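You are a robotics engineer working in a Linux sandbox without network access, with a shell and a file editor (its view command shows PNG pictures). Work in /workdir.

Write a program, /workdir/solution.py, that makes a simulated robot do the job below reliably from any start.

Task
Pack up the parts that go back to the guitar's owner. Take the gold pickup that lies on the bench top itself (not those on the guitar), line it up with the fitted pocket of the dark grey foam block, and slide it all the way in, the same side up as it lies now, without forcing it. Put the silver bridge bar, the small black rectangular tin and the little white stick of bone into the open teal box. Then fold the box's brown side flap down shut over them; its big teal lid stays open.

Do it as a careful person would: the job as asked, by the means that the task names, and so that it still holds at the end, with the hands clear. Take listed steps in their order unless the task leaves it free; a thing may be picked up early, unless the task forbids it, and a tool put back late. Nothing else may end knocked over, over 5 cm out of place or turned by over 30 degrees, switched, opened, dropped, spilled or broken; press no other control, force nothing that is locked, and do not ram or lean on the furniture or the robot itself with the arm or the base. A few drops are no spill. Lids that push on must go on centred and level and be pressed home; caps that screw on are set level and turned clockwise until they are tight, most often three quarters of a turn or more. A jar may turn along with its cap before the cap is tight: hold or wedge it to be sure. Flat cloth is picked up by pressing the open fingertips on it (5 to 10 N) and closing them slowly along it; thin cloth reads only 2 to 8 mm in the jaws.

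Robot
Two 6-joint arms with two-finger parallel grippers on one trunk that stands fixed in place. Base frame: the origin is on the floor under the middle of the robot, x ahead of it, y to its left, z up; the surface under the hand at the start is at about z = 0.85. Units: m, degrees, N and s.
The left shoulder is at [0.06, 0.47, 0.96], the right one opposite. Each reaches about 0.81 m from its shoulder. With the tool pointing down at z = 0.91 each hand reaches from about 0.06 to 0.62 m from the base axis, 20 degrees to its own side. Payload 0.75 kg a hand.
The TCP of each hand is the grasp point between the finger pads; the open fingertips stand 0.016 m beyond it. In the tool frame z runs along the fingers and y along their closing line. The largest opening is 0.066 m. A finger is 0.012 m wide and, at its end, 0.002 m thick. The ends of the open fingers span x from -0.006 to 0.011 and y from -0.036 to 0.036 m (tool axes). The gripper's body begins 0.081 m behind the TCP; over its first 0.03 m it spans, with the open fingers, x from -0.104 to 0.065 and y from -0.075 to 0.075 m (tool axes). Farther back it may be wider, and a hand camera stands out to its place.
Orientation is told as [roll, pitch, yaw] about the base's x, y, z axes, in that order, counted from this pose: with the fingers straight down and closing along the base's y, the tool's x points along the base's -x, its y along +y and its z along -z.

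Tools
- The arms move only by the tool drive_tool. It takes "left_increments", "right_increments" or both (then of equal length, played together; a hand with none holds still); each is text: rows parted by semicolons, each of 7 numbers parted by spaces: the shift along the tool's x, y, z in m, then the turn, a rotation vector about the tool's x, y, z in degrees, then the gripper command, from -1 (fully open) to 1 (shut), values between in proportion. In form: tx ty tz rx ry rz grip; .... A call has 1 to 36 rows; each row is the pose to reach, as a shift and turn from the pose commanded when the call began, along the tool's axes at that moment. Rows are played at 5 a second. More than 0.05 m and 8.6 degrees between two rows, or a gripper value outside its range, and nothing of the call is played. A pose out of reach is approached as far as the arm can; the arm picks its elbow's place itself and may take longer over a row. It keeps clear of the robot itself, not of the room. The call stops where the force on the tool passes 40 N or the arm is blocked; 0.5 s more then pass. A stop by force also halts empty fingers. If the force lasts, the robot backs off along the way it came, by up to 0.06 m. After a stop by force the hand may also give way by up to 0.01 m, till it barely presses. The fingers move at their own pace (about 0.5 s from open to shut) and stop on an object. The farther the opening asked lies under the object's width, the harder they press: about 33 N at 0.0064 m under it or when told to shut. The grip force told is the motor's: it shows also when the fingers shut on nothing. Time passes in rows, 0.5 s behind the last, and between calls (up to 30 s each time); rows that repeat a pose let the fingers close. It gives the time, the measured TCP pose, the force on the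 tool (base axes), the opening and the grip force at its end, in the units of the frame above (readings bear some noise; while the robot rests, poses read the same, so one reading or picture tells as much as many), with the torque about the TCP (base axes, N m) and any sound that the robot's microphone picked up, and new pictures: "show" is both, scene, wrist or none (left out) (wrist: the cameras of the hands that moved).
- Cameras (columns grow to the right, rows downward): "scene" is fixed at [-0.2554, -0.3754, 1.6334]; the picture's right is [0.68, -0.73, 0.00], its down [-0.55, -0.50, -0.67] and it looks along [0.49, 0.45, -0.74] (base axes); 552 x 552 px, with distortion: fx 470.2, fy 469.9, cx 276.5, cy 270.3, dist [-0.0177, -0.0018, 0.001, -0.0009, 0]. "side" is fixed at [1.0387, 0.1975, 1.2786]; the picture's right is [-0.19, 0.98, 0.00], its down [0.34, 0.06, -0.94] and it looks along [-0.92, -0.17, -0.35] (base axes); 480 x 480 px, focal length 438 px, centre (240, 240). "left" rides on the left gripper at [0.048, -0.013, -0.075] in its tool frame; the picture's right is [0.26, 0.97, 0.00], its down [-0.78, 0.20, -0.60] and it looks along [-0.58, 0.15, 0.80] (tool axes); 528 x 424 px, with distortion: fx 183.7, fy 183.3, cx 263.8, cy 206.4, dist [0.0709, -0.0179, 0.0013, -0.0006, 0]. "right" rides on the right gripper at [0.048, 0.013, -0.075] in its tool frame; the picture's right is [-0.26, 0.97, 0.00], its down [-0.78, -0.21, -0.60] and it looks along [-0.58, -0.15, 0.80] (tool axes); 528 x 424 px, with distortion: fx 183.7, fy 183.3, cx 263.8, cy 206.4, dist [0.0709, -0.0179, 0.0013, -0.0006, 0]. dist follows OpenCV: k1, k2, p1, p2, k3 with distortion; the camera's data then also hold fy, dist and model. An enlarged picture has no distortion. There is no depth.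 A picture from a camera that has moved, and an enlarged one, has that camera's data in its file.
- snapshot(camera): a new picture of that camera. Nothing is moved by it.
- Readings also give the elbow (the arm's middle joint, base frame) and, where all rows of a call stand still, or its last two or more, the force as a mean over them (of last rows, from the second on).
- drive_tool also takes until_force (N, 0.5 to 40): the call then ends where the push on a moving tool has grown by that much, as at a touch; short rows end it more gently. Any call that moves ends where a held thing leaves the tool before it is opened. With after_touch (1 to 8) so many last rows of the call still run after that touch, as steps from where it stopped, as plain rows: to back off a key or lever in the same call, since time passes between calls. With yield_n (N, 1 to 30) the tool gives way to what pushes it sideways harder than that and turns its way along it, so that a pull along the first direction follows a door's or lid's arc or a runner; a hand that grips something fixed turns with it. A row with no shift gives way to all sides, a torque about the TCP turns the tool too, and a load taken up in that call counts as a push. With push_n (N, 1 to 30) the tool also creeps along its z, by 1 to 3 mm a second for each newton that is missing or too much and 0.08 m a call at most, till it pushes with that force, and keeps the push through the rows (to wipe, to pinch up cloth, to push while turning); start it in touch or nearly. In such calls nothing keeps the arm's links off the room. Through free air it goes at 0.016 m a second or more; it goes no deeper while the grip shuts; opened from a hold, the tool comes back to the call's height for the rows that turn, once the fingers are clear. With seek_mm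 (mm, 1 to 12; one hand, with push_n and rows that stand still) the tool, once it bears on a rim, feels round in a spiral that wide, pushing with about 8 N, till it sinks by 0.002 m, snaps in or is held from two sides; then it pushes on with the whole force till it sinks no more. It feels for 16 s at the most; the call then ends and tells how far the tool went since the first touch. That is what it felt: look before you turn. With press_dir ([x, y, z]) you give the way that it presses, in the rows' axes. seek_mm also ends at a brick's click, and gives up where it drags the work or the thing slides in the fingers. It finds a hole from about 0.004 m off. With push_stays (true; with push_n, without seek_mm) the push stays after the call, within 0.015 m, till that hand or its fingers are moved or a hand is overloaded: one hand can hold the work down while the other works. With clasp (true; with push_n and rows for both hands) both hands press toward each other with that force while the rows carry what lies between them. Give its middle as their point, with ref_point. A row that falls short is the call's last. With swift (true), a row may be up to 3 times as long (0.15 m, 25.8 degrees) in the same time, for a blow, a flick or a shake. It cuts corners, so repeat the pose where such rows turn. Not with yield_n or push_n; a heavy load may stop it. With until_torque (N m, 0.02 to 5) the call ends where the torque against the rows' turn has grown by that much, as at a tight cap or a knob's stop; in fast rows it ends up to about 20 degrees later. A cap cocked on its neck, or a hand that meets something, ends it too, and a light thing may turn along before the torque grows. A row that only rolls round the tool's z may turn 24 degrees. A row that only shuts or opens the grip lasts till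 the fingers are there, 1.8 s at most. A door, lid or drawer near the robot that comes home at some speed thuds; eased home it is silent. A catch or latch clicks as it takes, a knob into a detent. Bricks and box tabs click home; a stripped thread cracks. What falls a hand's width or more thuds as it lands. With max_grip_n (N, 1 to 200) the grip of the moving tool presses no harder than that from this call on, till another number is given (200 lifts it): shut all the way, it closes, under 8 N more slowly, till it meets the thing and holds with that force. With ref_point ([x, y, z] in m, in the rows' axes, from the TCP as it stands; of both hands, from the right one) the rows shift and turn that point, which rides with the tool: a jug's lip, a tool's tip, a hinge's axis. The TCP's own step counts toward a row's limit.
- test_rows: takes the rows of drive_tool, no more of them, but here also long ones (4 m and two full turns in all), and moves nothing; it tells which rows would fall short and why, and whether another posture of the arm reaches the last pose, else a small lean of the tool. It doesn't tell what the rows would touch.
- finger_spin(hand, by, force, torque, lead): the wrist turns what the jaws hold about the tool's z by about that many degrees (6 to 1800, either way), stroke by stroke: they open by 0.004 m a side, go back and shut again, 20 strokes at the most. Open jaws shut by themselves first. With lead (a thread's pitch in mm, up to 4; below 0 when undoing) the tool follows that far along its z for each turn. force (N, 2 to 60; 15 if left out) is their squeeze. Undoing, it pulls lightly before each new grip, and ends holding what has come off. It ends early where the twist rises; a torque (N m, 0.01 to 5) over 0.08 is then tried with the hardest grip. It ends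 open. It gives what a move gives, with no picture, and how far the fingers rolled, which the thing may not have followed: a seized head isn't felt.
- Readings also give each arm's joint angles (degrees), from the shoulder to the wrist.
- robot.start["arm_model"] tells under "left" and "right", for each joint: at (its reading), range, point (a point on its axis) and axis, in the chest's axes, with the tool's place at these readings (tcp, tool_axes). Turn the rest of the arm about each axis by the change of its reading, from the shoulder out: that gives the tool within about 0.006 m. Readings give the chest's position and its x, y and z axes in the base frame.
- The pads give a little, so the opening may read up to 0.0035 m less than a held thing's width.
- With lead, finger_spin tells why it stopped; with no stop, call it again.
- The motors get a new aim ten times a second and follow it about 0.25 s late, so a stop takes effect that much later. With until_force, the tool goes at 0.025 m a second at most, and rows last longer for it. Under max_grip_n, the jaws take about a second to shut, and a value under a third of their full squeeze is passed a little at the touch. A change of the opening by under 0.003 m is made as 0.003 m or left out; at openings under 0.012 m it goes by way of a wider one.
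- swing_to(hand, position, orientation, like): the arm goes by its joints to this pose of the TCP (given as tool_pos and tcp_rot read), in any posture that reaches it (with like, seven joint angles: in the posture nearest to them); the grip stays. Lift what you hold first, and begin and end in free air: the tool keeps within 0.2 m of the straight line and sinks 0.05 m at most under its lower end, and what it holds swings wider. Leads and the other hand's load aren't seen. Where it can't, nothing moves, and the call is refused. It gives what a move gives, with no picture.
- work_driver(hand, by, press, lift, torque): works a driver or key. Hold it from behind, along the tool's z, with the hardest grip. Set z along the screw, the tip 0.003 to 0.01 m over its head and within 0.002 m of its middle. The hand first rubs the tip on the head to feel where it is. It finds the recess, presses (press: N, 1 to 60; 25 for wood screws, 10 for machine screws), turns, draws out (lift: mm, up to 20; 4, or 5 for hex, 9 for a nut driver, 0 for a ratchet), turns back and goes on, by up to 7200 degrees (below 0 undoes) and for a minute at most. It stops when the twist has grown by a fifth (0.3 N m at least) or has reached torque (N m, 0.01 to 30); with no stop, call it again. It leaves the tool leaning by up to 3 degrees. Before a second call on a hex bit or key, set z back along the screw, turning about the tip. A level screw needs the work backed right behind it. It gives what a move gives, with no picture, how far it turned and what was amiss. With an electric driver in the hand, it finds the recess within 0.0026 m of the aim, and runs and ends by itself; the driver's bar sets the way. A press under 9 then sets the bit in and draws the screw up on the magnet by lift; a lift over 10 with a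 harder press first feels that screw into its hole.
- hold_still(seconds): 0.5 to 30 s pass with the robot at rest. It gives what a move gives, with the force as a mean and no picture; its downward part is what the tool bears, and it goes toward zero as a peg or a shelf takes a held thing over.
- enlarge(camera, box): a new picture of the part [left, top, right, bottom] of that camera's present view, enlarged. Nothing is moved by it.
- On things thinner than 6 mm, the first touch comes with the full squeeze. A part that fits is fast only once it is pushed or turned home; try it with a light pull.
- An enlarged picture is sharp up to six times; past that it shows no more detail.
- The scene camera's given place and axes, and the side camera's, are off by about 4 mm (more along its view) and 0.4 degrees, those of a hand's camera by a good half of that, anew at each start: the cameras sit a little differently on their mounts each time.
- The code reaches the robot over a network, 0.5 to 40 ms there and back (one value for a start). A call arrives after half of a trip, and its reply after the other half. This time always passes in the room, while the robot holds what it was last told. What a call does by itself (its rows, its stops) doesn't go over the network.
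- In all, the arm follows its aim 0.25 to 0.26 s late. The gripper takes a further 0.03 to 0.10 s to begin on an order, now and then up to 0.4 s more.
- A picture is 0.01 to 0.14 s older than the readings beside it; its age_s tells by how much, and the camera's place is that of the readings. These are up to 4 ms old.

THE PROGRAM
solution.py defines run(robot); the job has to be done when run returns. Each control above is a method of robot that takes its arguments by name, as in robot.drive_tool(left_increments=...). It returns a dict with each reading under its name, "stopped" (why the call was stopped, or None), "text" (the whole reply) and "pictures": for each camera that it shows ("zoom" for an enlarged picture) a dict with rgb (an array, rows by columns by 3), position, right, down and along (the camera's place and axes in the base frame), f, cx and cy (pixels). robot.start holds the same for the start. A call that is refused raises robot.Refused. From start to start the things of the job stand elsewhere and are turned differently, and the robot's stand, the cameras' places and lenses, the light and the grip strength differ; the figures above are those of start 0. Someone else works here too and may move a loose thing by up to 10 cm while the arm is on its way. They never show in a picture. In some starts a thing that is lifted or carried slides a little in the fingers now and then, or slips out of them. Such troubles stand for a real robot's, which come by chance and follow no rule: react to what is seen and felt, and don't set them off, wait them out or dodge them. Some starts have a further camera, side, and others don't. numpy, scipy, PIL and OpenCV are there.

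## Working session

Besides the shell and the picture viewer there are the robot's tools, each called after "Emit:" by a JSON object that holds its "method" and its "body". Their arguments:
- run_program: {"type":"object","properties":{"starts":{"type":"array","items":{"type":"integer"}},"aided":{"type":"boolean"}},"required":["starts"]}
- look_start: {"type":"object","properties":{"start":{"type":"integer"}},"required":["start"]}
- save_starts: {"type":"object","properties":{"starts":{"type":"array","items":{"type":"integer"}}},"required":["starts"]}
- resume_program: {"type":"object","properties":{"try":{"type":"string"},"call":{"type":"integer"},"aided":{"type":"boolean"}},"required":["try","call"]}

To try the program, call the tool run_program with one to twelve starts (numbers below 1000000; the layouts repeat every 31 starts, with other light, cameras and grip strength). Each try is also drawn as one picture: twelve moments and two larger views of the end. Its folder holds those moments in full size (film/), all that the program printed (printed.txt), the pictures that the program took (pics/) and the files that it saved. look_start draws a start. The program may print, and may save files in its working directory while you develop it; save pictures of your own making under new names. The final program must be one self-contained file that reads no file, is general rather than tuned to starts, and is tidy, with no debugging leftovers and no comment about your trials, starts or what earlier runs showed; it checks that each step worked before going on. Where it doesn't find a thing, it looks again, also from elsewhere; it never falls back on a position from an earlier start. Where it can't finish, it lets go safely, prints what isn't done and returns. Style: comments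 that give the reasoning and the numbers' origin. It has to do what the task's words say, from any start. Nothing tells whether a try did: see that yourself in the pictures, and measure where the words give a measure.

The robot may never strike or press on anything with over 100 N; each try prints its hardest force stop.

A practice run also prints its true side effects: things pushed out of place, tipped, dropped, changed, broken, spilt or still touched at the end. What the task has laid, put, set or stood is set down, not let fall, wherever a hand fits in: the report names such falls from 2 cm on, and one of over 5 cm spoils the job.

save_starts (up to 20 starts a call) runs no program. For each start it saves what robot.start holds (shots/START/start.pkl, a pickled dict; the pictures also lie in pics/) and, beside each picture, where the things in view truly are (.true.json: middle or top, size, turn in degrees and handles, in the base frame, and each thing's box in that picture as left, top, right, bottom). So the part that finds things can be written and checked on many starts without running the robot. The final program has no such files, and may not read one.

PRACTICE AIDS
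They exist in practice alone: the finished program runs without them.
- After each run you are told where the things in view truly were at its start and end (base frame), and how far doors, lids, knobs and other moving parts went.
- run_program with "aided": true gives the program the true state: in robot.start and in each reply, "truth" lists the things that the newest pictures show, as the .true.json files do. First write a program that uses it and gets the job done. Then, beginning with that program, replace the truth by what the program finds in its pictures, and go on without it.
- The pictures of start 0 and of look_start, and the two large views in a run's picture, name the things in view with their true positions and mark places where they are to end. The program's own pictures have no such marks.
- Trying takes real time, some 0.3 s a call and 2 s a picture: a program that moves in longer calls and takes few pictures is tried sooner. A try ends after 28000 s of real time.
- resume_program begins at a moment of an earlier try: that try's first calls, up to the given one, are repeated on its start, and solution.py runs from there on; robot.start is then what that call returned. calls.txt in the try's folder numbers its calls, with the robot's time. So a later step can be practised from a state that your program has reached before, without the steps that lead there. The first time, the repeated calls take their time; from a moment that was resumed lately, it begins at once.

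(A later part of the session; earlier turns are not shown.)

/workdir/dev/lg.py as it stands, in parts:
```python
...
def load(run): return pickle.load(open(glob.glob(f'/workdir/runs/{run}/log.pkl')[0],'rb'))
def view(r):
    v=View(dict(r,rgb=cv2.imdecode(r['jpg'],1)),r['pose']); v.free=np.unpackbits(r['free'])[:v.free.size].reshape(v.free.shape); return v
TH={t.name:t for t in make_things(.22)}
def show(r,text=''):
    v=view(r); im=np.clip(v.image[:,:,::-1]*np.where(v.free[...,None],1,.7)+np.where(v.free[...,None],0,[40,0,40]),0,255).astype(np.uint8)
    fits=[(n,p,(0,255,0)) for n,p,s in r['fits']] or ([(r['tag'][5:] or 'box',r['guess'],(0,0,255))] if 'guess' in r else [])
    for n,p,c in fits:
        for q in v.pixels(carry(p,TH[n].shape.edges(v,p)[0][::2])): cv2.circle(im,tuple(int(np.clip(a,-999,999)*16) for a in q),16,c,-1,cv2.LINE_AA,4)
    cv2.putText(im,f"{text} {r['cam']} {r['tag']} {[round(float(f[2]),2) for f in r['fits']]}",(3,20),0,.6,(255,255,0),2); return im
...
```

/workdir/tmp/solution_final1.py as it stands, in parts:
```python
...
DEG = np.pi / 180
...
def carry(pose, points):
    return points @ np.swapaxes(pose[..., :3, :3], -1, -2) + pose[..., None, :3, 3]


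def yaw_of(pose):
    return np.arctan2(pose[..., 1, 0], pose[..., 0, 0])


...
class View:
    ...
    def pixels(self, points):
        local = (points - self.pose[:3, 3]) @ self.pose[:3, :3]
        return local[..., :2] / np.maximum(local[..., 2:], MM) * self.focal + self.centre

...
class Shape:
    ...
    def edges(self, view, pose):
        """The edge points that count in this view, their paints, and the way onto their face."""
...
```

```bash
cd /workdir && cat src/e_hand.py src/d_things.py
```

```text
# ----------------------------------------------------------------------------
# The hand: its bulk, its camera, and getting about without touching anything
# ----------------------------------------------------------------------------

# Sections of a finger in the tool frame, mm: z, x from, x to, thickness.
FINGER = np.array([(-78, -30, 27, 24), (-56, -30, 27, 24), (-19, -15, 18, 19), (16, -6, 11, 3)])


def finger_balls(opening):
    """Both fingers as balls: rows of x, y, z and radius."""
    z, share, side = grid([14.5, 12, 9, 5, 0, -6, -13, -21, -31, -43, -56, -70], np.linspace(0, 1, 4), (1, -1))
    low, high, thick = (np.interp(z, FINGER[:, 0], column) for column in FINGER.T[1:])
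    return np.c_[low + thick / 2 + share * (high - low - thick), side * (opening / MM + thick) / 2,
                 z, thick / 2] * MM


def packed_balls(*spans):
    """Balls of 13 mm that fill a block, given by its ranges in mm."""
    centres = grid(*(np.linspace(a + 10, b - 10, round((b - a - 20) / 15) + 1) for a, b in spans))
    return np.c_[np.transpose(centres), np.full(len(centres[0]), 13)] * MM


BODY = np.vstack([packed_balls((-46, 30), (-76, 76), (-112, -78)),  # the fingers' rail
                  packed_balls((-106, -30), (-28, 28), (-150, -79)),  # the bracket opposite the camera
                  packed_balls((25, 66), (-28, 28), (-100, -62)),  # the camera
                  [(0, 0, z, 0.045) for z in (-0.13, -0.16, -0.19, -0.22)]])  # the wrist
FOREARM = np.array([(0, 0, z, 0.04) for z in np.arange(0.1, 0.3, 0.03)])
CLUTTER_X, CLUTTER_TOP = 0.49, TABLE + 0.06  # the guitar and the tools that lie behind the work


def fingertip_shape():
    """The ends of the open fingers as the hand camera sees them."""
    faces, blanks = [], []
    for side in (1, -1):
        tip = np.array([(-1.25, 0, 16), (9.1, 0, 16), (9.1, 2, 16)])
        waist = np.array([(-13.3, 3.2, -19), (17.5, 3.5, -19), (15.05, 19, -19)])
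        tip, waist, root = ((ring + (0, 33, 0)) * (1, side, 1) for ring in (tip, waist, 1.3 * waist - 0.3 * tip))
        faces += walls(tip, waist, DARK)[1:]
        blanks += walls(waist, root, DARK)[1:]
    return Shape(faces, blanks, spacing=1.5)


def crowding(gap):
    """Cost of a clearance: nothing from 12 mm on, and ruled out at none."""
    return np.inf if gap <= 0 else max(0, 1 - gap / (12 * MM)) ** 2


class Hand(Arm):
    def __init__(self, robot, side, things):
        super().__init__(robot, side)
        self.things = things
        self.camera = Camera(robot, side)
        self.mount = inverse(self.read) @ self.camera.plain.pose
        self.calibrated = False
        self.dazzled = False  # whether much of the last picture was blown out by the bench's glare
        # The thing in the fingers, its pose in the tool frame, and the tool's pose as it was taken.
        self.load, self.hold, self.origin = None, None, None

    def masked(self, view, hide_load=True):
        """Mark the fingers, their feet and the load as in the way."""
        view.free[:] = 1
        for side in (1, -1):
            rings = [[(x, side * (self.width / 2 / MM + y), z + 1) for x in (low, high) for y in (-1, thick)]
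                     for z, low, high, thick in FINGER[1:]]
            foot = [(x, side * y, -52) for x in (-60, 20) for y in (self.width / 2 / MM, 80)]
            for part in (rings[0] + rings[1], rings[1] + rings[2], foot):
                view.hide(carry(self.pose, np.array(part) * MM))
        if self.load and hide_load:
            view.hide(carry(self.pose @ self.hold, self.load.shape.points * 1.05))
        return view

    def look(self, points, hide_load=True):
        self.camera.plain.pose = self.pose @ self.mount
        view = self.camera.zoom(points)
        self.dazzled = (view.image.min(-1) > 245).mean() > 0.25
        return self.masked(view, hide_load)

    def hide_arm(self, view):
        """Mark the arm as in the way of a fixed camera: its bright trim can pass for the bone."""
        forearm, tool = self.frames(self.q)
        joints = np.array([self.shoulder - (0, 0, 0.12), self.shoulder, forearm[:3, 3],
                           (tool @ shift(z=-self.links[2]))[:3, 3], (tool @ shift(z=-0.06))[:3, 3]])
        for ends in zip(joints, joints[1:]):
            view.hide(np.vstack([end + 0.035 * CORNERS for end in ends]))

    def faces(self, thing):
        """Whether most of the thing is in the camera's picture, and near."""
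        view = self.masked_plain()
        near = np.linalg.norm((thing.pose - view.pose)[:3, 3]) < 0.35
        in_picture = view.shows(view.pixels(thing.outline())).mean() > 0.6
        return near and in_picture and self.sees(self.q, thing.marks(), [thing])

    def masked_plain(self):
        self.camera.plain.pose = self.pose @ self.mount
        return self.masked(self.camera.plain)

    def sight_fingers(self):
        """Fit the open fingers, which tell how the camera really sits on the hand."""
        shape = fingertip_shape()
        self.camera.plain.pose = self.mount
        view = self.camera.zoom(shape.points * (1.3, 1.2, 1.3))
        return best_of(Sighting(view, shape, start, np.repeat([2.5 * MM, 1e-5], 3), 4 * MM)
                       for start in shift(*grid(*[(-3.5 * MM, 0, 3.5 * MM)] * 3)))

    def gap(self, centres, radii, ignore=(), wary=True):
        """Least distance from balls to the known things, less the doubt about their places."""
        solids = [(thing.pose @ frame, half, 2 if thing.seen_by is self else 10 if self.calibrated else 25)
                  for thing in self.things if thing.pose is not None and thing not in ignore
                  for frame, half in thing.solids]
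        if not solids:
            return np.inf
        frames, halves, doubts = (np.array(part) for part in zip(*solids))
        frames = inverse(frames)
        local = frames[:, :3, :3] @ centres.reshape(-1, 3).T + frames[:, :3, 3:]
        outside = np.maximum(np.abs(local) - halves[..., None], 0)
        distance = np.sqrt((outside * outside).sum(1)) - wary * doubts[:, None] * MM
        return (distance.min(0).reshape(centres.shape[:-1]) - radii).min()

    def clearance(self, q, opening=None, ignore=()):
        """Least room around fingers, load, hand and forearm over a stack of joint angles."""
        forearm, tool = self.frames(q)
        front = finger_balls(self.width if opening is None else opening)
        if self.load:
            points = carry(self.hold, self.load.shape.points[::4])
            front = np.vstack([front, np.c_[points, np.full(len(points), MM)]])
        body = np.concatenate([carry(tool, BODY[:, :3]), carry(forearm, FOREARM[:, :3])], 1)
        radii = np.r_[BODY[:, 3], FOREARM[:, 3]]
        ground = np.where(body[..., 0] + radii > CLUTTER_X, CLUTTER_TOP, TABLE + 0.01)
        return min((body[..., 2] - radii - ground).min(), self.gap(body, radii),
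                   self.gap(carry(tool, front[:, :3]), front[:, 3], ignore))

    def sees(self, q, points, ignore=()):
        """Whether the box, the one tall thing, leaves the camera's sight of the points free."""
        eye = (self.pose_at(q) @ self.mount)[:3, 3]
        ray = np.linspace(points + 0.05 * (eye - points), eye, 60)
        return self.gap(ray, 0, [*ignore, *self.things[1:]], wary=False) > 2 * MM

    def choose(self, paths, costs, extra_cost, purpose):
        """The cheapest of many tool paths that the arm can follow: its index and joint angles.

        Costs count in radians of lean. extra_cost(index, joint angles) is dear to
        work out, so it is asked only of paths that can still win.
        """
        batches = np.array_split(paths, len(paths) // 1000 + 1)  # to spare memory
        q = np.concatenate([self.joints_for(batch) for batch in batches])
        spare = self.spare(q).min(-1)
        costs = costs + 0.3 * np.clip(1 - spare / (15 * DEG), 0, 1) + 0.02 * np.abs(q[:, 0, 5] - self.q[5])
        best, least = None, np.inf
        for index in np.argsort(costs):
            if costs[index] >= least:
                break
            if spare[index] > 0:
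                total = costs[index] + extra_cost(index, q[index])
                if total < least:
                    best, least = index, total
        if best is None:
            raise Trouble(f"the {self.side} hand has no room to {purpose}")
        return best, q[best]

    def heading(self, point):
        """A turn about z that makes x point from the shoulder toward the point."""
        return turn("z", np.arctan2(*(point - self.shoulder)[1::-1]))

    def vantage(self, points, distance, outward=0, sideways=0, spin=0, ignore=()):
        """Joint angles that aim the fingers at the points, as near as may be to the view asked for."""
        point = points.mean(0)
        leans = np.arange(-40, 51, 10)
        far, out, side, spun = grid((1, 1.3, 1.7), leans, leans[:-1], np.arange(-150, 151, 30))
        poses = (shift(*point) @ self.heading(point) @ turn("y", -out * DEG) @ turn("x", side * DEG)
                 @ turn("z", spun * DEG) @ DOWN @ shift(z=-far * distance))
        costs = 0.7 * (far - 1) + (np.hypot(out - outward, side - sideways) + 0.15 * np.abs(spun - spin)) * DEG

        def extra_cost(_, q):
            return crowding(self.clearance(q) - 8 * MM) if self.sees(q[0], points, ignore) else np.inf

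        return self.choose(poses[:, None], costs, extra_cost, "look")[1][0]

    def exits(self, q, height):
        """Postures at that height above and around q, leaning out as far as reach needs."""
        pose = self.pose_at(q)
        heading = self.heading(pose[:3, 3])
        leaned = heading @ turn("y", -np.arange(0, 50, 8) * DEG) @ heading.T @ shift(*-pose[:3, 3]) @ pose
        back = self.joints_for(pose @ shift(z=max(height - pose[2, 3], 0) / pose[2, 2]))
        if self.spare(back) > 2 * DEG:
            yield 0, back
        for aside, way in [(0, 0), *zip(*grid((0.05, 0.11, 0.18), np.arange(8) * 45 * DEG))]:
            x, y = pose[:2, 3] + aside * np.array([np.cos(way), np.sin(way)])
            postures = self.joints_for(shift(x, y, max(height, pose[2, 3])) @ leaned)
            yield from ((aside, posture) for posture in postures[self.spare(postures) > 2 * DEG][:1])

    def route(self, goal):
        """The lowest way to goal that keeps 15 mm from things, or as much as its ends do."""
        ends = np.array([self.q, goal])
        room = min(15 * MM, self.clearance(ends) - 2 * MM)
        x, _, z = (self.pose_at(ends) @ TIP)[:, :3, 3].T
        low = z.min()
        # A load stays over the bare bench, where it can be taken up again should it slip.
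        bare = self.things[0].zone[0] + (0.04, 0)
        near, far = (min(bare[0], x.min() - 0.01), max(bare[1], x.max() + 0.01)) if self.load else (-1, 1)

        def clear(a, b):
            steps = self.subdivide([a, b], 0.015)
            x, _, z = (self.pose_at(steps) @ TIP)[:, :3, 3].T
            return z.min() > low - 8 * MM and near < x.min() and x.max() < far and self.clearance(steps) >= room

        if clear(*ends):
            return [goal]
        for height in np.arange(low + 0.035, TABLE + 0.34, 0.025):
            outs, ins = ([way for way in self.exits(end, height) if clear(end, way[1])] for end in ends)
            for (_, a), (_, b) in sorted(((a, b) for a in outs for b in ins), key=lambda p: p[0][0] + p[1][0]):
                if clear(a, b):
                    return [a, b, goal]
        raise Trouble(f"the {self.side} hand finds no free way")

    def travel(self, goal):
        self.follow(self.route(goal))

    def draw_back(self, distance):
        """Leave along the fingers or straight up, whichever is freer; stop short under an overhang."""
        ways, choices = np.linspace(0.3, 1, 5) * distance, []
        for q in self.joints_for(np.array([self.pose @ shift(z=-ways), shift(z=ways) @ self.pose])):
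            for k, way in enumerate(ways):
                room = min(8 * MM, self.clearance(q[k:k + 1]), self.clearance(q[:k + 1], ignore=self.things))
                choices.append((room + 0.05 * way + min(self.spare(q[k]), 0), q[k]))
        self.follow([max(choices, key=lambda choice: choice[0])[1]], 0.012)

    def go_straight(self, poses, stride=0.01, free=True):
        """Follow tool poses that lie close together."""
        q = self.joints_for(np.array(poses))
        if self.spare(q).min() < -2 * DEG:
            raise Trouble(f"the {self.side} hand cannot reach")
        self.follow(q, stride, free)


# ----------------------------------------------------------------------------
# The things, in mm, measured in enlarged pictures. Each has its origin on the
# bench under its middle, x along its length.
# ----------------------------------------------------------------------------

def rectangle(length, width, z, x=0.0, corner=0.0):
    """Level outline, with its corners cut off by corner."""
    a, b, c = length / 2, width / 2, corner
    half = np.array([(a, c - b), (a, b - c), (a - c, b), (c - a, b)] if c else [(a, -b), (a, b)])
    return np.array([(x + u, v, z) for u, v in (*half, *-half)])


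def walls(foot, top, paint):
    return [([foot[i - 1], foot[i], top[i], top[i - 1]], paint) for i in range(len(top))]


def block(top, paint):
    """The faces of a solid that reaches from the outline top down to the bench."""
    return [(top, paint)] + walls(np.multiply(top, (1, 1, 0)), top, paint)


def in_metres(frame):
    return np.c_[frame[:, :3], frame[:, 3] * (MM, MM, MM, 1)]


def slab(x, y, z, frame=np.eye(4)):
    """An obstacle that spans these ranges of the frame: its pose and its half sizes."""
    spans = np.array([x, y, z]) * MM
    return in_metres(frame) @ shift(*spans.mean(1)), np.ptp(spans, axis=1) / 2


class Thing:
    """grain: the step of a search for it. half_turn: it looks the same turned by 180 degrees.
    tipped: its shapes when it lies on a side.
    """

    def __init__(self, name, shape, size, grain, zone, solids=None, half_turn=True, tipped=()):
        self.name, self.zone, self.grain = name, np.array(zone), grain * MM
        self.shape, self.upright, self.tipped = shape, shape, tipped
        self.upright_size = np.array(size) * MM
        length, width, height = size
        self.small = height < 15
        self.distance = (60 + 0.8 * length) * MM  # from the hand, for a close look
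        self.solids = solids or [slab((-length / 2, length / 2), (-width / 2, width / 2), (0, height))]
        period = np.pi if half_turn else 2 * np.pi
        self.yaws = np.linspace(0, period, int(period * length / 2.5 / grain), endpoint=False)
        self.pose = None  # not found yet, or in a hand
        self.seen_by = None  # the hand whose camera gave the pose
        self.handled = False  # once it has been in a hand it may lie any way up
        self.fallen = False

    @property
    def size(self):
        return self.upright_size[[0, 2, 1]] if self.shape in self.tipped else self.upright_size

    def shapes(self):
        return [self.upright, *self.tipped] if self.handled and self.tipped else [self.shape]

    def marks(self):
        """Two points on its top that a camera should have in sight."""
        return carry(self.pose, self.size * [(-0.3, 0, 1), (0.3, 0, 1)])

    def outline(self, border=0.0):
        """Points that frame the thing for a picture."""
        return np.vstack([carry(self.pose, self.shape.points[::4]) + border * np.array(d)
                          for d in ((1, 0, 0), (-1, 0, 0), (0, 1, 0), (0, -1, 0))])


# The box's flap hinges on its -x wall and its lid on its +y wall.
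BOX_RIM, BOX_FLOOR = 56.5, 3.0
FLAP_HINGE = shift(-64.7, 0, 57)
FLAP = np.array([(-1.5, -63, 0.8), (61.7, -54.3, 0.8), (61.7, 51.9, 0.8), (-1.5, 62.5, 0.8)])
FLAP_OPEN = 126 * DEG
LID = shift(0, 66.9, 58) @ turn("z", -90 * DEG) @ turn("y", -118.2 * DEG)


def box_shape(flap_angle):
    rim = rectangle(130.2, 133.4, BOX_RIM)
    flap = carry(FLAP_HINGE @ turn("y", -flap_angle) @ shift(z=np.array([0, -0.3])), FLAP)
    lid = carry(LID, rectangle(138.7, 130, 1.9, x=66.35))
    tuck = carry(LID, np.array([(135.7, -62, 0), (135.7, 62, 0), (135.7, 62, -18), (135.7, -62, -18)]))
    lining = [(63.8, -65, BOX_FLOOR), (63.8, 65, BOX_FLOOR), (63.8, 65, 56.8), (63.8, -65, 56.8)]
    stripe = [(-65.1, -66.9, 0), (65.1, -66.9, 0), (65.1, -66.9, 7.1), (-65.1, -66.9, 7.1)]
    return Shape([*walls(rim * (1, 1, 0), rim, TEAL), (flap[0], TEAL), (flap[1], BROWN), (lid, TEAL),
                  (lining, BROWN), (stripe, BROWN)], [(rim * (1, 1, 0), TEAL), (tuck, TEAL)], spacing=3)


def box_solids(flap_angle):
    sides = [slab((-65, 65), (s * 64, s * 67), (0, 57)) for s in (1, -1)]
    sides += [slab((s * 62, s * 65), (-67, 67), (0, 57)) for s in (1, -1)]
    return [*sides, slab((0, 136), (-65, 65), (-1, 2), LID), slab((133, 136), (-62, 62), (-19, 0), LID),
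            slab((0, 62), (-62, 62), (-1, 1), FLAP_HINGE @ turn("y", -flap_angle))]


# The foam's origin is under the middle of its pocket.
FOAM_TOP, POCKET_FLOOR, POCKET = 24.6, 4.0, (71.6, 38.6)
FOAM_OUTLINE = [(-55.88, 59.49), (48.04, 65.89), (53.85, -58.8), (-45.62, -58.43)]
PICKUP_BODY, SPINE_WIDTH = (70.0, 37.2, 17.4), 17.0


def foam_shape():
    pocket = [(rectangle(*POCKET, FOAM_TOP + 0.02), ANY), (rectangle(86.6, 13.9, FOAM_TOP + 0.01), ANY)]
    return Shape(block([(x, y, FOAM_TOP) for x, y in FOAM_OUTLINE], DARK) + pocket, spacing=1.8)


def pickup_shape():
    """It lies face down: two feet and the coiled cable stand up from its back."""
    top, cable = rectangle(70, 37.56, 17.4, corner=1.5), rectangle(72, 24, 25, corner=8)
    faces = [(top, GOLD), *walls(rectangle(69.8, 36.5, 0.5, corner=1.5), top, GOLD),
             *((rectangle(8.9, 12.2, 28.8, x), GOLD) for x in (-38, 38))]
    return Shape(faces, [(cable, GOLD), *walls(rectangle(68, 24, 17.4, corner=8), cable, GOLD)])


def bridge_shape():
    """A low bar with round ends and a post hole in each; its saddles stand inside the outline."""
    holes = [(rectangle(4.4, 4.4, 10.05, x, corner=1.3), BLACK) for x in (-37.2, 37.2)]
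    return Shape(block(rectangle(83, 12, 10, corner=3.5), SILVER) + holes, spacing=1.6)


def tipped_bridge_shape(side):
    """On its flank, with its six saddles sticking out toward that side."""
    saddles = [(rectangle(7.9, 3.8, 9, x) + (0, 5.1 * side, 0), SILVER) for x in np.linspace(-25.5, 25.5, 6)]
    return Shape(block(rectangle(82.5, 10.2, 11.5) - (0, 1.9 * side, 0), SILVER) + saddles, spacing=1.6)


def tin_shape():
    """Its lid overhangs a little."""
    top = rectangle(44.4, 31, 10)
    return Shape([(top, BLACK), *walls(rectangle(43.4, 29.6, 0), top, BLACK)], spacing=1.8)


def flap_shape(angle):
    """The flap's three free edges, in the frame of its hinge. Over the shady inside, its back looks light."""
    back, hinge = LIGHT if angle < 60 * DEG else TEAL, rectangle(20, 130, 0.8, x=-11.5)
    return Shape([(FLAP, back), (FLAP - (0, 0, 0.3), BROWN)], [(hinge, back), (hinge - (0, 0, 0.3), BROWN)], 2)


def make_things(edge):
    """A zone holds the ranges of x and y in which a thing is looked for first."""
    free = (edge - 0.01, edge + 0.29)  # from the bench's edge up to the guitar and its mat
    right = (free, (-0.5, -0.02))
    return (Thing("box", box_shape(FLAP_OPEN), (130, 134, BOX_RIM), 7, (free, (-0.25, 0.15)),
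                  box_solids(FLAP_OPEN), half_turn=False),
            Thing("foam block", foam_shape(), (108, 126, FOAM_TOP), 5, (free, (-0.03, 0.37)),
                  [slab((-55, 53), (-59, 65), (0, FOAM_TOP))], half_turn=False),
            Thing("pickup", pickup_shape(), (85, 37.2, 29), 4, (free, (0.15, 0.55))),
            Thing("bridge", bridge_shape(), (84, 12, 14), 3, right,
                  tipped=[tipped_bridge_shape(side) for side in (1, -1)]),
            Thing("tin", tin_shape(), (44, 30, 10), 3, right),
            Thing("bone", Shape(block(rectangle(43, 5, 8), LIGHT), spacing=1.5), (43, 5, 8), 2, right,
                  tipped=[Shape(block(rectangle(43, 7.7, 5), LIGHT), spacing=1.8)]))
```

```bash
cd /workdir && cat src/c_view.py; cat dev/hook.py dev/lg.py dev/w.py; ls dev runs | head -120
```

```text
# ----------------------------------------------------------------------------
# Pictures, and fitting the edges of a known shape to them
# ----------------------------------------------------------------------------

def camera_pose(picture):
    pose = shift(*picture["position"])
    axes = np.array([picture["right"], picture["down"], picture["along"]], float).T
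    pose[:3, :3] = Rotation.from_matrix(axes).as_matrix()
    return pose


class View:
    """An enlarged picture, which is a plain pinhole one, with its camera's pose."""

    def __init__(self, picture, pose):
        self.image = cv2.GaussianBlur(picture["rgb"].astype(np.float32), (0, 0), 0.8)
        self.size = np.array(self.image.shape[1::-1])
        self.focal, self.centre = picture["f"], np.array([picture["cx"], picture["cy"]])
        self.pose = pose
        self.free = np.ones(self.image.shape[:2], np.uint8)  # 0 where something is in the way

    def pixels(self, points):
        local = (points - self.pose[:3, 3]) @ self.pose[:3, :3]
        return local[..., :2] / np.maximum(local[..., 2:], MM) * self.focal + self.centre

    def scale(self, point):
        """Pixels per metre at that point."""
        return self.focal / max((point - self.pose[:3, 3]) @ self.pose[:3, 2], 0.02)

    def bench_x(self):
        """For each pixel, the x at which its ray meets the bench top."""
        u, v = np.meshgrid(*((np.arange(n) - c) / self.focal for n, c in zip(self.size, self.centre)))
        x, _, z = np.tensordot(self.pose[:3, :3], [u, v, np.ones_like(u)], 1)
        return self.pose[0, 3] + x * (TABLE - self.pose[2, 3]) / np.minimum(z, -1e-6)

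    def hide(self, points):
        """Mark the points' convex hull as in the way, as far as it lies 10 mm or more before the lens."""
        depth = (points - self.pose[:3, 3]) @ self.pose[:3, 2] - 10 * MM
        front, back = grid(np.flatnonzero(depth > 0), np.flatnonzero(depth <= 0))
        share = depth[front] / (depth[front] - depth[back])
        points = np.vstack([points[depth > 0], points[front] + share[:, None] * (points[back] - points[front])])
        if len(points):
            cv2.fillConvexPoly(self.free, cv2.convexHull(self.pixels(points).astype(np.int32)), 0)

    def shows(self, pixels):
        return (look_up(self.free, pixels) > 0) & (np.abs(pixels - self.size / 2) < self.size / 2 - 3).all(-1)


class Camera:
    def __init__(self, robot, name):
        self.robot, self.name = robot, name
        picture = robot.start["pictures"][name]
        self.plain = View(picture, camera_pose(picture))

    def zoom(self, points):
        """An enlarged picture that just holds the points, as far as they are in sight."""
        size = self.plain.size
        pixels = np.clip(self.plain.pixels(points), 0, size)
        low, high = pixels.min(0), pixels.max(0)
        extent = size * np.clip(((high - low) / size).max(), 1 / 6, 0.9)  # sharp up to six times
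        corner = np.clip((low + high - extent) / 2, 0, size - extent)
        reply = self.robot.enlarge(camera=self.name, box=[int(v) for v in (*corner, *corner + extent)])
        return View(reply["pictures"]["zoom"], self.plain.pose)


def look_up(image, pixels):
    column, row = np.moveaxis((pixels + 0.5).astype(np.int32), -1, 0)
    return image[np.clip(row, 0, image.shape[0] - 1), np.clip(column, 0, image.shape[1] - 1)]


# A paint says how the logarithms of red, green and blue rise on stepping onto a face,
# in either of two ways. Steps of logarithms do not change with exposure or colour
# cast. The weights make a clear edge come to about 1.
BRIGHTER, REDDER, GREENER = np.array([(1, 1, 1), (5, 0, -5), (-4, 4, 0)])
PAINTS = np.array([(1.3 * BRIGHTER, -1.3 * BRIGHTER),
                   (-0.6 * BRIGHTER, 0.3 * BRIGHTER),  # the floor behind it may be darker still
                   (2 * BRIGHTER, 2 * BRIGHTER),
                   (REDDER, BRIGHTER),  # the card's inside may be lit to white
                   (REDDER, GREENER),  # gold is greener than the bench's wooden edge
                   (GREENER, GREENER),
                   (-0.6 * BRIGHTER, -GREENER),  # black is no darker than teal, but less green
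                   (0.5 * BRIGHTER, -0.5 * BRIGHTER)], np.float32)  # a mirror may be either
ANY, DARK, LIGHT, BROWN, GOLD, TEAL, BLACK, SILVER = range(8)


class Shape:
    """A thing as painted flat faces (given in mm), sampled along their edges.

    An edge counts only where another paint or the background lies beyond it, which
    keeps the many inner edges of the small parts out. Blanks only hide other faces.
    """

    def __init__(self, faces, blanks=(), spacing=1.2):
        self.tolerance = 0.4 * spacing * MM
        samples, triangles = [], []
        for index, (corners, paint) in enumerate([*faces, *blanks]):
            corners = np.array(corners, float)
            triangles += [(*corners[0], *b, *c, index, paint) for b, c in zip(corners[1:], corners[2:])]
            for a, b in zip(corners, np.roll(corners, -1, 0)) if index < len(faces) else ():
                length = np.linalg.norm(b - a)
                along, inward = (b - a) / length, corners.mean(0) - a
                inward -= along * (inward @ along)
                samples += [(*point, *along, *inward / np.linalg.norm(inward), index, paint)
                            for point in np.linspace(a, b, 2 * round(length / spacing) + 1)[1::2]]
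        samples, triangles = np.array(samples), np.array(triangles)
        self.points, self.along, self.inward = samples[:, :3] * MM, samples[:, 3:6], samples[:, 6:9]
        self.face, self.paint = samples[:, 9:].T.astype(int)
        self.triangles = triangles[:, :9].reshape(-1, 3, 3) * MM
        self.owners = np.vstack([triangles[:, 9:], [-1, -1]])  # face and paint; last: background

    def first_hit(self, eye, points):
        """Face and paint that each ray from eye meets first (Moeller-Trumbore)."""
        a, b, c = np.moveaxis(self.triangles, 1, 0)
        rays, across = points - eye, np.cross(eye - a, b - a)
        det = rays @ np.cross(c - a, b - a).T + 1e-30
        u, v = rays @ np.cross(c - a, eye - a).T / det, rays @ across.T / det
        far = ((c - a) * across).sum(-1) / det
        far = np.where((u >= 0) & (v >= 0) & (u + v <= 1) & (far > 0), far, np.inf)
        return self.owners[np.c_[far, np.full(len(far), 1e9)].argmin(1)].T

    def edges(self, view, pose):
        """The edge points that count in this view, their paints, and the way onto their face."""
        eye = (inverse(pose) @ view.pose)[:3, 3]
        across = np.cross(self.along, self.points - eye)
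        across /= np.linalg.norm(across, axis=1, keepdims=True) + 1e-12
        across *= np.where((across * self.inward).sum(1, keepdims=True) < 0, -1, 1)
        own = self.first_hit(eye, self.points + 0.5 * MM * self.inward)[0] == self.face
        counts = own & (self.first_hit(eye, self.points - self.tolerance * across)[1] != self.paint)
        return self.points[counts], self.paint[counts], self.along[counts], across[counts]


def find_edges(view, shape, pose, reach):
    """Search across each edge of the shape, reach metres each way, for the picture's edge.

    Gives the shape's points, the edge normals and edge pixels, and how clear each edge is.
    """
    edges = shape.edges(view, pose)
    shown = view.shows(view.pixels(carry(pose, edges[0])))
    points, paint, along, across = (part[shown] for part in edges)
    if not len(points):
        return points, np.zeros((0, 2)), np.zeros((0, 2)), np.zeros(0)
    at, along, across = (view.pixels(carry(pose, points + 0.1 * MM * d)) for d in (0, along, across))
    along = (along - at) / (np.linalg.norm(along - at, axis=1, keepdims=True) + 1e-9)
    normal = along[:, ::-1] * [1, -1]
    normal *= np.where(((across - at) * normal).sum(1, keepdims=True) < 0, -1, 1)
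    span = int(np.clip(np.ceil(reach * view.scale(pose[:3, 3])), 2, 60))
    wide = max(4, span // 2)  # half pixels; a far search looks for broad steps, not for print
    steps = np.arange(-2 * span - wide, 2 * span + wide + 1) / 2
    line = at[:, None] + normal[:, None] * steps[:, None]
    profile = np.mean([cv2.remap(view.image, (line + side * along[:, None]).astype(np.float32), None,
                                 cv2.INTER_LINEAR, borderMode=cv2.BORDER_REPLICATE)
                       for side in (-2, 0, 2)], 0)

    def step(values, half):
        return np.roll(values, -half, 1)[:, wide:-wide] - np.roll(values, half, 1)[:, wide:-wide]

    slope = np.sqrt((step(profile, 1) ** 2).mean(-1))  # grey levels a pixel
    levels = np.log(profile + 10) @ PAINTS[paint].swapaxes(1, 2)
    rise = np.minimum(step(levels, 4), step(levels, wide)).max(-1)
    clear = np.minimum(slope, 25) * np.where(np.isin(paint, (ANY, SILVER))[:, None], 1, np.clip(rise / 0.3, 0, 1))
    # Silver's spots are far clearer than its outline and must not draw it inward.
    clear[paint == SILVER] = np.minimum(clear[paint == SILVER], 6) * np.exp(-0.3 * steps[wide:-wide] / span)
    # Gold has inner edges close to its outline: take the first change of hue from outside.
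    hue = profile[..., :1] - profile[..., 1:]
    change = np.minimum(np.maximum.accumulate(np.abs(hue - hue[:, :1]).max(-1), 1), 30)
    slope[paint == GOLD] = clear[paint == GOLD] = 1.5 * step(change, 1)[paint == GOLD]
    steps, rows = steps[wide:-wide], np.arange(len(points))
    best = (clear * np.exp(-(steps / span) ** 2)).argmax(1).clip(1, len(steps) - 2)
    weight = np.clip((clear[rows, best] - 1.5) / 3, 0, 1)
    for _ in range(4):  # the leaning toward near edges has shifted the peak: climb back
        best = (best - 1 + np.argmax([slope[rows, best + k] for k in (-1, 0, 1)], 0)).clip(1, len(steps) - 2)
    left, peak, right = (slope[rows, best + k] for k in (-1, 0, 1))
    between = np.clip(0.25 * (right - left) / (np.abs(2 * peak - left - right) + 1e-6), -0.25, 0.25)
    return points, normal, at + normal * (steps[best] + between)[:, None], weight


class Sighting:
    """A shape fitted to a view, starting from a guess that is trusted to within doubt.

    doubt: standard deviations of three shifts and three turns in the shape's own axes.
    Leaves pose, its covariance, and support: the share of edge points that were found.
    """

    def __init__(self, view, shape, guess, doubt, reach, least=0.2):
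        self.view, self.shape, self.guess, self.pose = view, shape, guess, guess
        prior = np.diag(1 / np.square(doubt))
        for span in np.geomspace(reach, 0.6 * MM, 7):
            points, normal, found, weight = find_edges(view, shape, self.pose, span)
            scale = view.scale(self.pose[:3, 3])
            noise = max(0.5, 0.2 * span * scale)
            for _ in range(4):  # Gauss-Newton steps with Cauchy weights
                to_camera = inverse(view.pose) @ self.pose
                x, y, z = carry(to_camera, points).T
                miss = ((found - view.pixels(carry(self.pose, points))) * normal).sum(1)
                pull = np.c_[normal, -(normal[:, 0] * x + normal[:, 1] * y) / z]
                pull = pull * (view.focal / z)[:, None] @ to_camera[:3, :3]
                jacobian = np.c_[pull, np.cross(points, pull)]
                # Neighbouring points share their errors: about five count as one.
                weighted = jacobian.T * weight / (noise ** 2 + miss ** 2) / 5
                self.covariance = inverse(weighted @ jacobian + prior)
                self.pose = self.pose @ nudge(self.covariance @ (
                    weighted @ miss - prior @ as_step(inverse(guess) @ self.pose)))
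        self.points = points
        self.found = (np.abs(miss) < max(1.0, shape.tolerance * scale)) & (weight > 0.3)
        self.support = self.found.sum() / max(len(points), least * len(shape.points))


def best_of(sightings):
    return max(sightings, key=lambda sighting: sighting.support)


def likely_poses(view, shape, cells, yaws, grain, count):
    """Try the shape lying level on every cell at every yaw; return the best few poses and scores.

    Each edge is probed a grain inside and a grain outside for the step of its paint.
    """
    cells = cells[view.shows(view.pixels(cells))]
    if not len(cells):
        return []
    blur = 0.3 * grain * view.scale(cells.mean(0))
    smooth = np.log(cv2.GaussianBlur(view.image, (0, 0), blur) + 10)
    levels = (smooth @ PAINTS.swapaxes(1, 2)[:, None]).transpose(3, 1, 2, 0)
    # The silver bar is best told by its dark spots: contrast in every direction at once.
    spots = cv2.cornerMinEigenVal(smooth.mean(-1), int(3 * blur) * 2 + 1)
    levels[..., SILVER] += np.minimum(12 * blur * np.sqrt(np.abs(spots)), 1)
    levels = levels.reshape(2, -1)
    projection = (np.array([[view.focal, 0, view.centre[0]], [0, view.focal, view.centre[1]], [0, 0, 1]])
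                  @ view.pose[:3, :3].T).T
    scores = np.zeros((len(cells), len(yaws)))
    patches = (cells[:, :2] // 0.12) @ [100, 1]  # within a patch the same edges show
    for patch in np.unique(patches):
        near = patches == patch
        origins = ((cells[near] - view.pose[:3, 3]) @ projection).T.astype(np.float32)[..., None]
        for k, yaw in enumerate(yaws):
            edges = shape.edges(view, shift(*cells[near].mean(0)) @ turn("z", yaw))
            points, paint, _, across = (part[::len(part) // 40 + 1] for part in edges)
            rise, shown = 0, True
            for side in (1, -1):
                probes = carry(turn("z", yaw), points + side * grain * across) @ projection
                u, v, w = origins + probes.T.astype(np.float32)[:, None]
                u, v = (u / w + 0.5).astype(np.int32), (v / w + 0.5).astype(np.int32)
                index = v * view.size[0] + u
                shown &= (u >= 0) & (u < view.size[0]) & (v >= 0) & (v < view.size[1])
                shown &= view.free.take(index, mode="clip") > 0
                rise += side * levels.take(index * len(PAINTS) + paint, axis=1, mode="clip")
            rise = rise.max(0).clip(-0.5, 1)
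            scores[near, k] = (rise * shown).sum(1) / np.maximum(shown.sum(1), 0.7 * len(points))
    poses = []
    for _ in range(count):
        cell, k = np.unravel_index(scores.argmax(), scores.shape)
        poses.append((shift(*cells[cell]) @ turn("z", yaws[k]), scores[cell, k]))
        scores[np.ix_(np.linalg.norm(cells - cells[cell], axis=1) < 4 * grain,
                      np.cos(yaws - yaws[k]) > 0.9)] = -1
    return poses


# ---- dev hooks
import pickle, traceback, time
np.set_printoptions(suppress=True, linewidth=200, precision=1)
NAMES={'box':'pickup box','foam block':'foam tray pocket','pickup':'new neck pickup','bridge':'nickel guitar bridge','tin':'pick tin','bone':'bone nut blank'}
LOG=[]; TRUTH={}; RAW={}; STATE={'tag':'','t':0}
def note_truth(r):
    for x in r.get('truth') or []:
        if x['name'] in('box flap','box lid','pick tin lid'):
            if abs(RAW.get(x['name'],x['now'])-x['now'])>1: print('   truth',x['name'],x['now'])
            RAW[x['name']]=x['now']
        if x['name']=='new neck pickup': RAW['pu']=(x['foot_top_z'],x['tilt'])
        if x['name']=='foam tray pocket': RAW['fz']=(x.get('top') or x.get('centre'))[2]
        for k,n in NAMES.items():
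            if x['name']==n:
                T=flat(*(x.get('centre') or x['top'])[:2],x['yaw']*DEG)
                if k in TRUTH and np.linalg.norm((T-TRUTH[k])[:2,3])>.0025: print('   truth moved',k,(T-TRUTH[k])[:2,3]/MM,'yaw',round((yaw_of(T)-yaw_of(TRUTH[k]))/DEG),x.get('foot_top_z'),x.get('tilt'))
                TRUTH[k]=T
class Tap:
    def __init__(s,robot): s.Refused=robot.Refused; s.r=robot; s.start=robot.start; note_truth(robot.start)
    def enlarge(s,**k):
        r=s.r.enlarge(**k); note_truth(r); STATE['pic']=r['pictures']['zoom']; STATE['n']=STATE.get('n',0)+1; return r
    def drive_tool(s,**k):
        r=s.r.drive_tool(**k); STATE['t']=r['time']; STATE['last']=r
        if r['stopped']: print('   STOPPED',r['stopped'])
        return r
    def __getattr__(s,n): return getattr(s.r,n)
_zoom=Camera.zoom
def zoom(self,points):
    v=_zoom(self,points); p=STATE['pic']
    v.rec=dict(tag=STATE['tag'],cam=self.name,jpg=cv2.imencode('.png',p['rgb'])[1],f=p['f'],cx=p['cx'],cy=p['cy'],pose=v.pose.copy(),truth=dict(TRUTH),fits=[],free=None,t=STATE['t']); LOG.append(v)
    if len(LOG)>4: LOG[-5].image=None
    return v
Camera.zoom=zoom
def dump():
    for v in LOG: v.rec['free']=np.packbits(v.free)
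    pickle.dump(MOVES,open('moves.pkl','wb')); LOG[0].rec['edge']=STATE['edge']
    pickle.dump([v.rec for v in LOG],open('log.pkl','wb'))
def err(name,pose):
    if name not in TRUTH: return ''
    d=as_step(inverse(TRUTH[name])@pose); y=d[5]/DEG
    if name not in('box','foam block'): y=(yaw_of(pose)-yaw_of(TRUTH[name]))/DEG; y=(y+90)%180-90
    return f'err {(pose-TRUTH[name])[:3,3]/MM} yaw {y:.1f}'
_spot=spot
def spot(hand,thing,radius=.03):
    STATE['tag']='spot '+thing.name; g=thing.pose; seen=thing.seen_by is hand; f=_spot(hand,thing,radius); r=LOG[-1].rec; r.update(seen=seen,handled=thing.handled,guess=g,radius=radius,motors=hand.motors.copy(),mount=hand.mount.copy(),offset=hand.offset.copy(),width=hand.width,calibrated=hand.calibrated,load=hand.load and hand.load.name)
    if f: r['fits'].append((thing.name,f.pose,f.support))
    print(f'  [{len(LOG)-1}] t{STATE["t"]:.0f} {hand.side[0]} spot {thing.name}',f'{f.support:.2f}{" tipped" if f.shape in thing.tipped else ""} d{(f.pose-g)[:3,3]/MM} {err(thing.name,f.pose)}' if f else 'NONE'); return f
def wrap(cls,name,after):
    f=getattr(cls,name)
    def g(self,*a,**k):
        STATE['tag']=name; r=f(self,*a,**k); after(self,r,*a,**k); return r
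    setattr(cls,name,g)
wrap(Hand,'sight_fingers',lambda s,r:print('  fingers',s.side,r.pose[:3,3]/MM,round(r.support,2)))
wrap(Arm,'calibrate',lambda s,r:print('  calib',r[0]/DEG,'worst %.1f'%r[2]))
_sl=sight_load
def sight_load(hand):
    STATE['tag']='load'; g=hand.pose@hand.hold
    try: p=_sl(hand)
    finally: LOG[-1].rec.update(held=g,tool=hand.pose)
    rel=inverse(hand.things[1].pose)@p; s=[f.support for f in FITS[-20:] if f.pose is p][0]; LOG[-1].rec['fits'].append(('pickup',p,s))
    e=Rotation.from_matrix(rel[:3,:3]).as_euler('xyz',degrees=True); h=inverse(TIP@DOWN)@hand.hold
    print(f'  [{len(LOG)-1}] load {s:.2f} hold',h[:3,3]/MM,Rotation.from_matrix(h[:3,:3]).as_euler('xyz',degrees=True),'in foam',rel[:3,3]/MM,e,RAW.get('pu'),RAW.get('fz')); return p
FITS=[]
wrap(Sighting,'__init__',lambda s,r,*a,**k:(FITS.append(s),FITS.__delitem__(slice(0,-40))))
_is=is_seated
def is_seated(hand,pickup,foam):
    STATE['tag']='seated'; r=_is(hand,pickup,foam); f=FITS[-1]; LOG[-1].rec['fits'].append(('pickup',f.pose,f.support)); LOG[-1].rec['foam']=foam
    print(f'  [{len(LOG)-1}] seated {r} {f.support:.2f} h {height_in_pocket(f.pose,foam)/MM:.1f}',RAW.get('pu')); return r
MOVES=[]
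wrap(Arm,'play',lambda s,r,c:MOVES.append(dict(side=s.side,commands=np.array(c),motors=s.motors.copy(),slack=s.slack.copy(),droop=s.lags[:,0].copy(),band=s.lags[:,1].copy(),load=s.load and s.load.name,z=s.pose[2,3],F=STATE['last'][s.side+'_contact_force'],t=STATE['t'])))
wrap(Arm,'touch_down',lambda s,r,q:print('  touch miss',s.miss(q)/MM,'F',STATE['last'][s.side+'_contact_force']))
wrap(Arm,'set_opening',lambda s,r,o:o or print(f'  grip {s.width/MM:.1f}'))
def after_follow(s,r,path,stride=0,free=True):
    if not free and stride!=.005: print('  contact move miss',s.miss(path[-1])/MM,'F',STATE['last'][s.side+'_contact_force'])
wrap(Arm,'follow',after_follow)

_sweep=sweep
def sweep(thing,things,zone,look,hand=None):
    STATE['tag']='sweep '+thing.name; p=_sweep(thing,things,zone,look,hand); r=LOG[-1].rec; r.update(handled=thing.handled,zone=zone,calibrated=hand and hand.calibrated)
    if p is not None: r['fits'].append((thing.name,p,0))
    print(f'  [{len(LOG)-1}] sweep {r["cam"]} {thing.name}',err(thing.name,p) if p is not None else 'NONE'); return p
_fa=flap_angle
def flap_angle(hand,box):
    STATE['tag']='flap'; g=box.pose
    try: a=_fa(hand,box); print(f'  [{len(LOG)-1}] flap',a and round(a/DEG,1),RAW.get('box flap'),'box',err('box',box.pose)); return a
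    finally: LOG[-1].rec.update(guess=g,flap=RAW.get('box flap'))
_persist=Job.persist
def persist(self,step,*a,**k):
    print('==',step.__name__,[x.name for x in a if hasattr(x,'name')],'t',STATE['t'],'cpu %.0f'%time.process_time()); r=_persist(self,step,*a,**k)
    if not r: print('== FAILED')
    return r
Job.persist=persist
def run(robot):
    job=Job(Tap(robot))
    STATE['edge']=job.box.zone[0,0]+.01
    try: print('UNDONE',job.run(),RAW,'t',STATE['t'])
    except Exception: traceback.print_exc(file=__import__('sys').stdout)
    finally: dump(); print((' '*70+'\n')*36)
from w import *
def load(run): return pickle.load(open(glob.glob(f'/workdir/runs/{run}/log.pkl')[0],'rb'))
def view(r):
    v=View(dict(r,rgb=cv2.imdecode(r['jpg'],1)),r['pose']); v.free=np.unpackbits(r['free'])[:v.free.size].reshape(v.free.shape); return v
TH={t.name:t for t in make_things(.22)}
def show(r,text=''):
    v=view(r); im=np.clip(v.image[:,:,::-1]*np.where(v.free[...,None],1,.7)+np.where(v.free[...,None],0,[40,0,40]),0,255).astype(np.uint8)
    fits=[(n,p,(0,255,0)) for n,p,s in r['fits']] or ([(r['tag'][5:] or 'box',r['guess'],(0,0,255))] if 'guess' in r else [])
    for n,p,c in fits:
        for q in v.pixels(carry(p,TH[n].shape.edges(v,p)[0][::2])): cv2.circle(im,tuple(int(np.clip(a,-999,999)*16) for a in q),16,c,-1,cv2.LINE_AA,4)
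    cv2.putText(im,f"{text} {r['cam']} {r['tag']} {[round(float(f[2]),2) for f in r['fits']]}",(3,20),0,.6,(255,255,0),2); return im
if __name__=='__main__':
    ims=[]
    for a in sys.argv[3:]:
        if '_' in a: L=load(a)
        else:
            for i in (range(int(a.split('-')[0]),int(a.split('-')[1])+1) if '-' in a else [int(a)]): ims.append(show(L[i],str(i)))
    tile(ims,int(sys.argv[1]),int(sys.argv[2]),'/workdir/tmp/a.png')
from dv import *
exec(src('d','e'))
NAMES={'box':'pickup box','foam block':'foam tray pocket','pickup':'new neck pickup','bridge':'nickel guitar bridge','tin':'pick tin','bone':'bone nut blank'}
def truth(st):
    out={}
    for f in glob.glob(f'/workdir/shots/{st}/pics/*.true.json'):
        t=json.load(open(f)); t=t if isinstance(t,list) else t['things']
        for x in t:
            for k,n in NAMES.items():
                if x['name']==n: out[k]=flat(*(x.get('centre') or x['top'])[:2],x['yaw']*DEG)
    return out
def start(st):
    class R: start=pickle.load(open(f'/workdir/shots/{st}/start.pkl','rb'))
    return R
def RUNS(first=9): return [p for p in sorted(glob.glob('/workdir/runs/*/log.pkl')) if int(p.split('/')[-2][:3])>=first]
dev:
am.py
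b1.py
ba.py
bt.py
c1.py
c2.py
c3.py
cal.py
ch.py
cl.py
cyc.py
dv.py
e1.py
e2.py
e3.py
e4.py
ed.py
ev.py
f1.py
f2.py
f3.py
f4.py
fl.py
g1.py
g2.py
g3.py
g4.py
g5.py
geo.py
glare.py
glare2.py
grid.py
hook.py
kin.py
lg.py
lib0.py
m1.py
m2.py
m3.py
m4.py
mat.py
mem.py
mk.sh
mkres.py
mont.py
neg.py
noside.py
one.py
p1.py
plot.py
probe.py
r1.py
r2.py
rect.py
res.py
rt.py
s1.py
s2.sh
stops.py
sum.sh
summ.py
t1.py
t10.py
t2.py
t3.py
t4.py
t5.py
t6.py
t7.py
t8.py
t9.py
tb.py
top.py
w.py
z1.py
z2.py

runs:
003_start2
004_start8
005_start26
006_start7
007_start19
007_start22
007_start25
008_start13
008_start2
009_start2
009_start8
010_start17
010_start26
010_start7
010_start9
011_start26
011_start3
011_start4
011_start9
012_start15
012_start21
012_start3
012_start4
013_start0
013_start1
013_start12
013_start14
013_start5
013_start6
014_start10
014_start11
014_start16
014_start18
014_start20
014_start23
014_start24
014_start27
014_start28
014_start29
014_start30
015_start20
```

```bash
cd /workdir && cat > dev/q1.py <<'E'
from lg import *
exec(src('g'))
L=load('043_start146')
print('edge',L[0].get('edge'))
for i,r in enumerate(L[:10]): print(i,r['tag'],r['cam'],r.get('zone'),[(n,p[:2,3].round(3)) for n,p,s in r['fits']])
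print({k:(v[:2,3].round(3),round(yaw_of(v)/DEG)) for k,v in L[5]['truth'].items()})
r=L[5]; v=view(r)
im=show(r,'5'); T=r['truth']['bridge']
for q in v.pixels(carry(T,TH['bridge'].shape.edges(v,T)[0][::2])): cv2.circle(im,tuple(int(a*16) for a in q),12,(0,255,255),-1,cv2.LINE_AA,4)
c=v.pixels(T[:3,3]).astype(int)
raw=cv2.imdecode(r['jpg'],1)[:,:,::-1]
def crop(a): return cv2.resize(a[max(c[1]-70,0):c[1]+70,max(c[0]-70,0):c[0]+70],(560,560),interpolation=cv2.INTER_CUBIC)
cv2.imwrite('tmp/a.png',np.hstack([cv2.resize(im,(560,560)),crop(im),crop(np.ascontiguousarray(raw))]))
E
OMP_NUM_THREADS=1 python3 dev/q1.py; head -30 runs/043_start146/printed.txt
```

```text
edge 0.2680000000000001
0 sight_fingers right None []
1 sight_fingers left None []
2 sweep box scene [[ 0.3  0.6]
 [-0.2  0.1]] [('box', array([0.4, 0. ]))]
3 sweep foam block scene [[ 0.3  0.6]
 [-0.   0.4]] [('foam block', array([0.3, 0.2]))]
4 sweep pickup scene [[0.3 0.6]
 [0.1 0.6]] [('pickup', array([0.4, 0.4]))]
5 sweep bridge scene [[ 0.3  0.6]
 [-0.5 -0. ]] []
6 sweep bridge side [[ 0.3  0.6]
 [-0.5 -0. ]] [('bridge', array([ 0.4, -0.5]))]
7 sweep tin scene [[ 0.3  0.6]
 [-0.5 -0. ]] [('tin', array([ 0.5, -0.3]))]
8 sweep bone scene [[ 0.3  0.6]
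 [-0.5 -0. ]] [('bone', array([ 0.4, -0.3]))]
9 spot foam block left None [('foam block', array([0.3, 0.2]))]
{'pickup': (array([0.3, 0.4]), -114), 'foam block': (array([0.3, 0.2]), -30), 'bridge': (array([ 0.3, -0.1]), -102), 'box': (array([0.4, 0. ]), -93), 'tin': (array([ 0.5, -0.3]), 13), 'bone': (array([ 0.4, -0.3]), -154)}
== wake [] t 0 cpu 1
  fingers right [0.3 0.4 0.6] 1.0
  fingers left [-0.5 -2.  -0.8] 1.0
== survey [] t 11.7 cpu 3
  [2] sweep scene box err [ 0.8 -3.   0. ] yaw 0.1
  [3] sweep scene foam block err [7.7 3.2 0. ] yaw 0.6
  [4] sweep scene pickup err [7.6 2.1 0. ] yaw 0.1
  [5] sweep scene bridge NONE
  [6] sweep side bridge err [ 162.1 -369.8    0. ] yaw 54.4
  [7] sweep scene tin err [ 1.4 -8.9  0. ] yaw 0.6
  [8] sweep scene bone err [ -3.5 -13.9   0. ] yaw 0.5
== prepare ['box'] t 11.7 cpu 21
  [9] t35 l spot foam block 0.87 d[ 0.7 -0.8  2.8] err [8.4 2.5 2.8] yaw 2.8
  calib [ 0.3  0.2  0.3 -1.9  0.1  0.1 -0.   0. ] worst 0.4
  [10] t37 l spot foam block 0.99 d[-0.8 -1.3 -0.9] err [-2.6 -5.1 -0.9] yaw 2.4
  calib [ 0.2 -0.1  0.5 -2.2  0.5  1.8 -0.   0. ] worst 0.6
  [11] t41 l spot foam block 0.91 d[ 1.8  0.  -0.2] err [-4.8 -2.8 -0.2] yaw 1.2
  calib [ 0.2 -0.4  0.7 -1.9  0.5  2.6  0.2 -0. ] worst 1.1
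  [12] t43 l spot foam block 0.97 d[-0.8  0.6  0.2] err [-5.9 -0.3  0.2] yaw 0.4
  calib [ 0.3 -0.3  0.5 -1.9  0.7  2.5  0.4  0.1] worst 1.1
  [13] t46 l spot box 0.87 d[-6.5  2.3 -1. ] err [-5.7 -0.8 -1. ] yaw -0.1
  calib [ 0.2 -0.3  0.5 -1.9  0.6  2.3  0.3  0.1] worst 0.8
  [14] t51 l spot box 0.83 d[-1.1 -0.4 -0.9] err [-7.1 -2.  -0.9] yaw 0.4
  calib [ 0.2 -0.5  0.6 -2.   0.5  1.6  0.1  0.3] worst 1.3
== prepare ['pickup'] t 50.6 cpu 24
  [15] t55 l spot pickup 0.89 d[-11.8  -3.9  -1.3] err [-4.2 -1.9 -1.3] yaw 0.7
  calib [ 0.2 -0.4  0.6 -2.   0.5  1.6  0.1  0.3] worst 0.4
  [16] t59 l spot pickup 0.91 d[-1.  -0.4 -0.8] err [-5.4 -2.4 -0.8] yaw 0.4
  calib [ 0.2 -0.4  0.6 -1.9  0.6  1.5  0.1  0.4] worst 0.8
  [17] t64 l spot pickup 0.89 d[ 0.4 -0.4 -1.1] err [-5.  -2.6 -1.1] yaw 0.8
```

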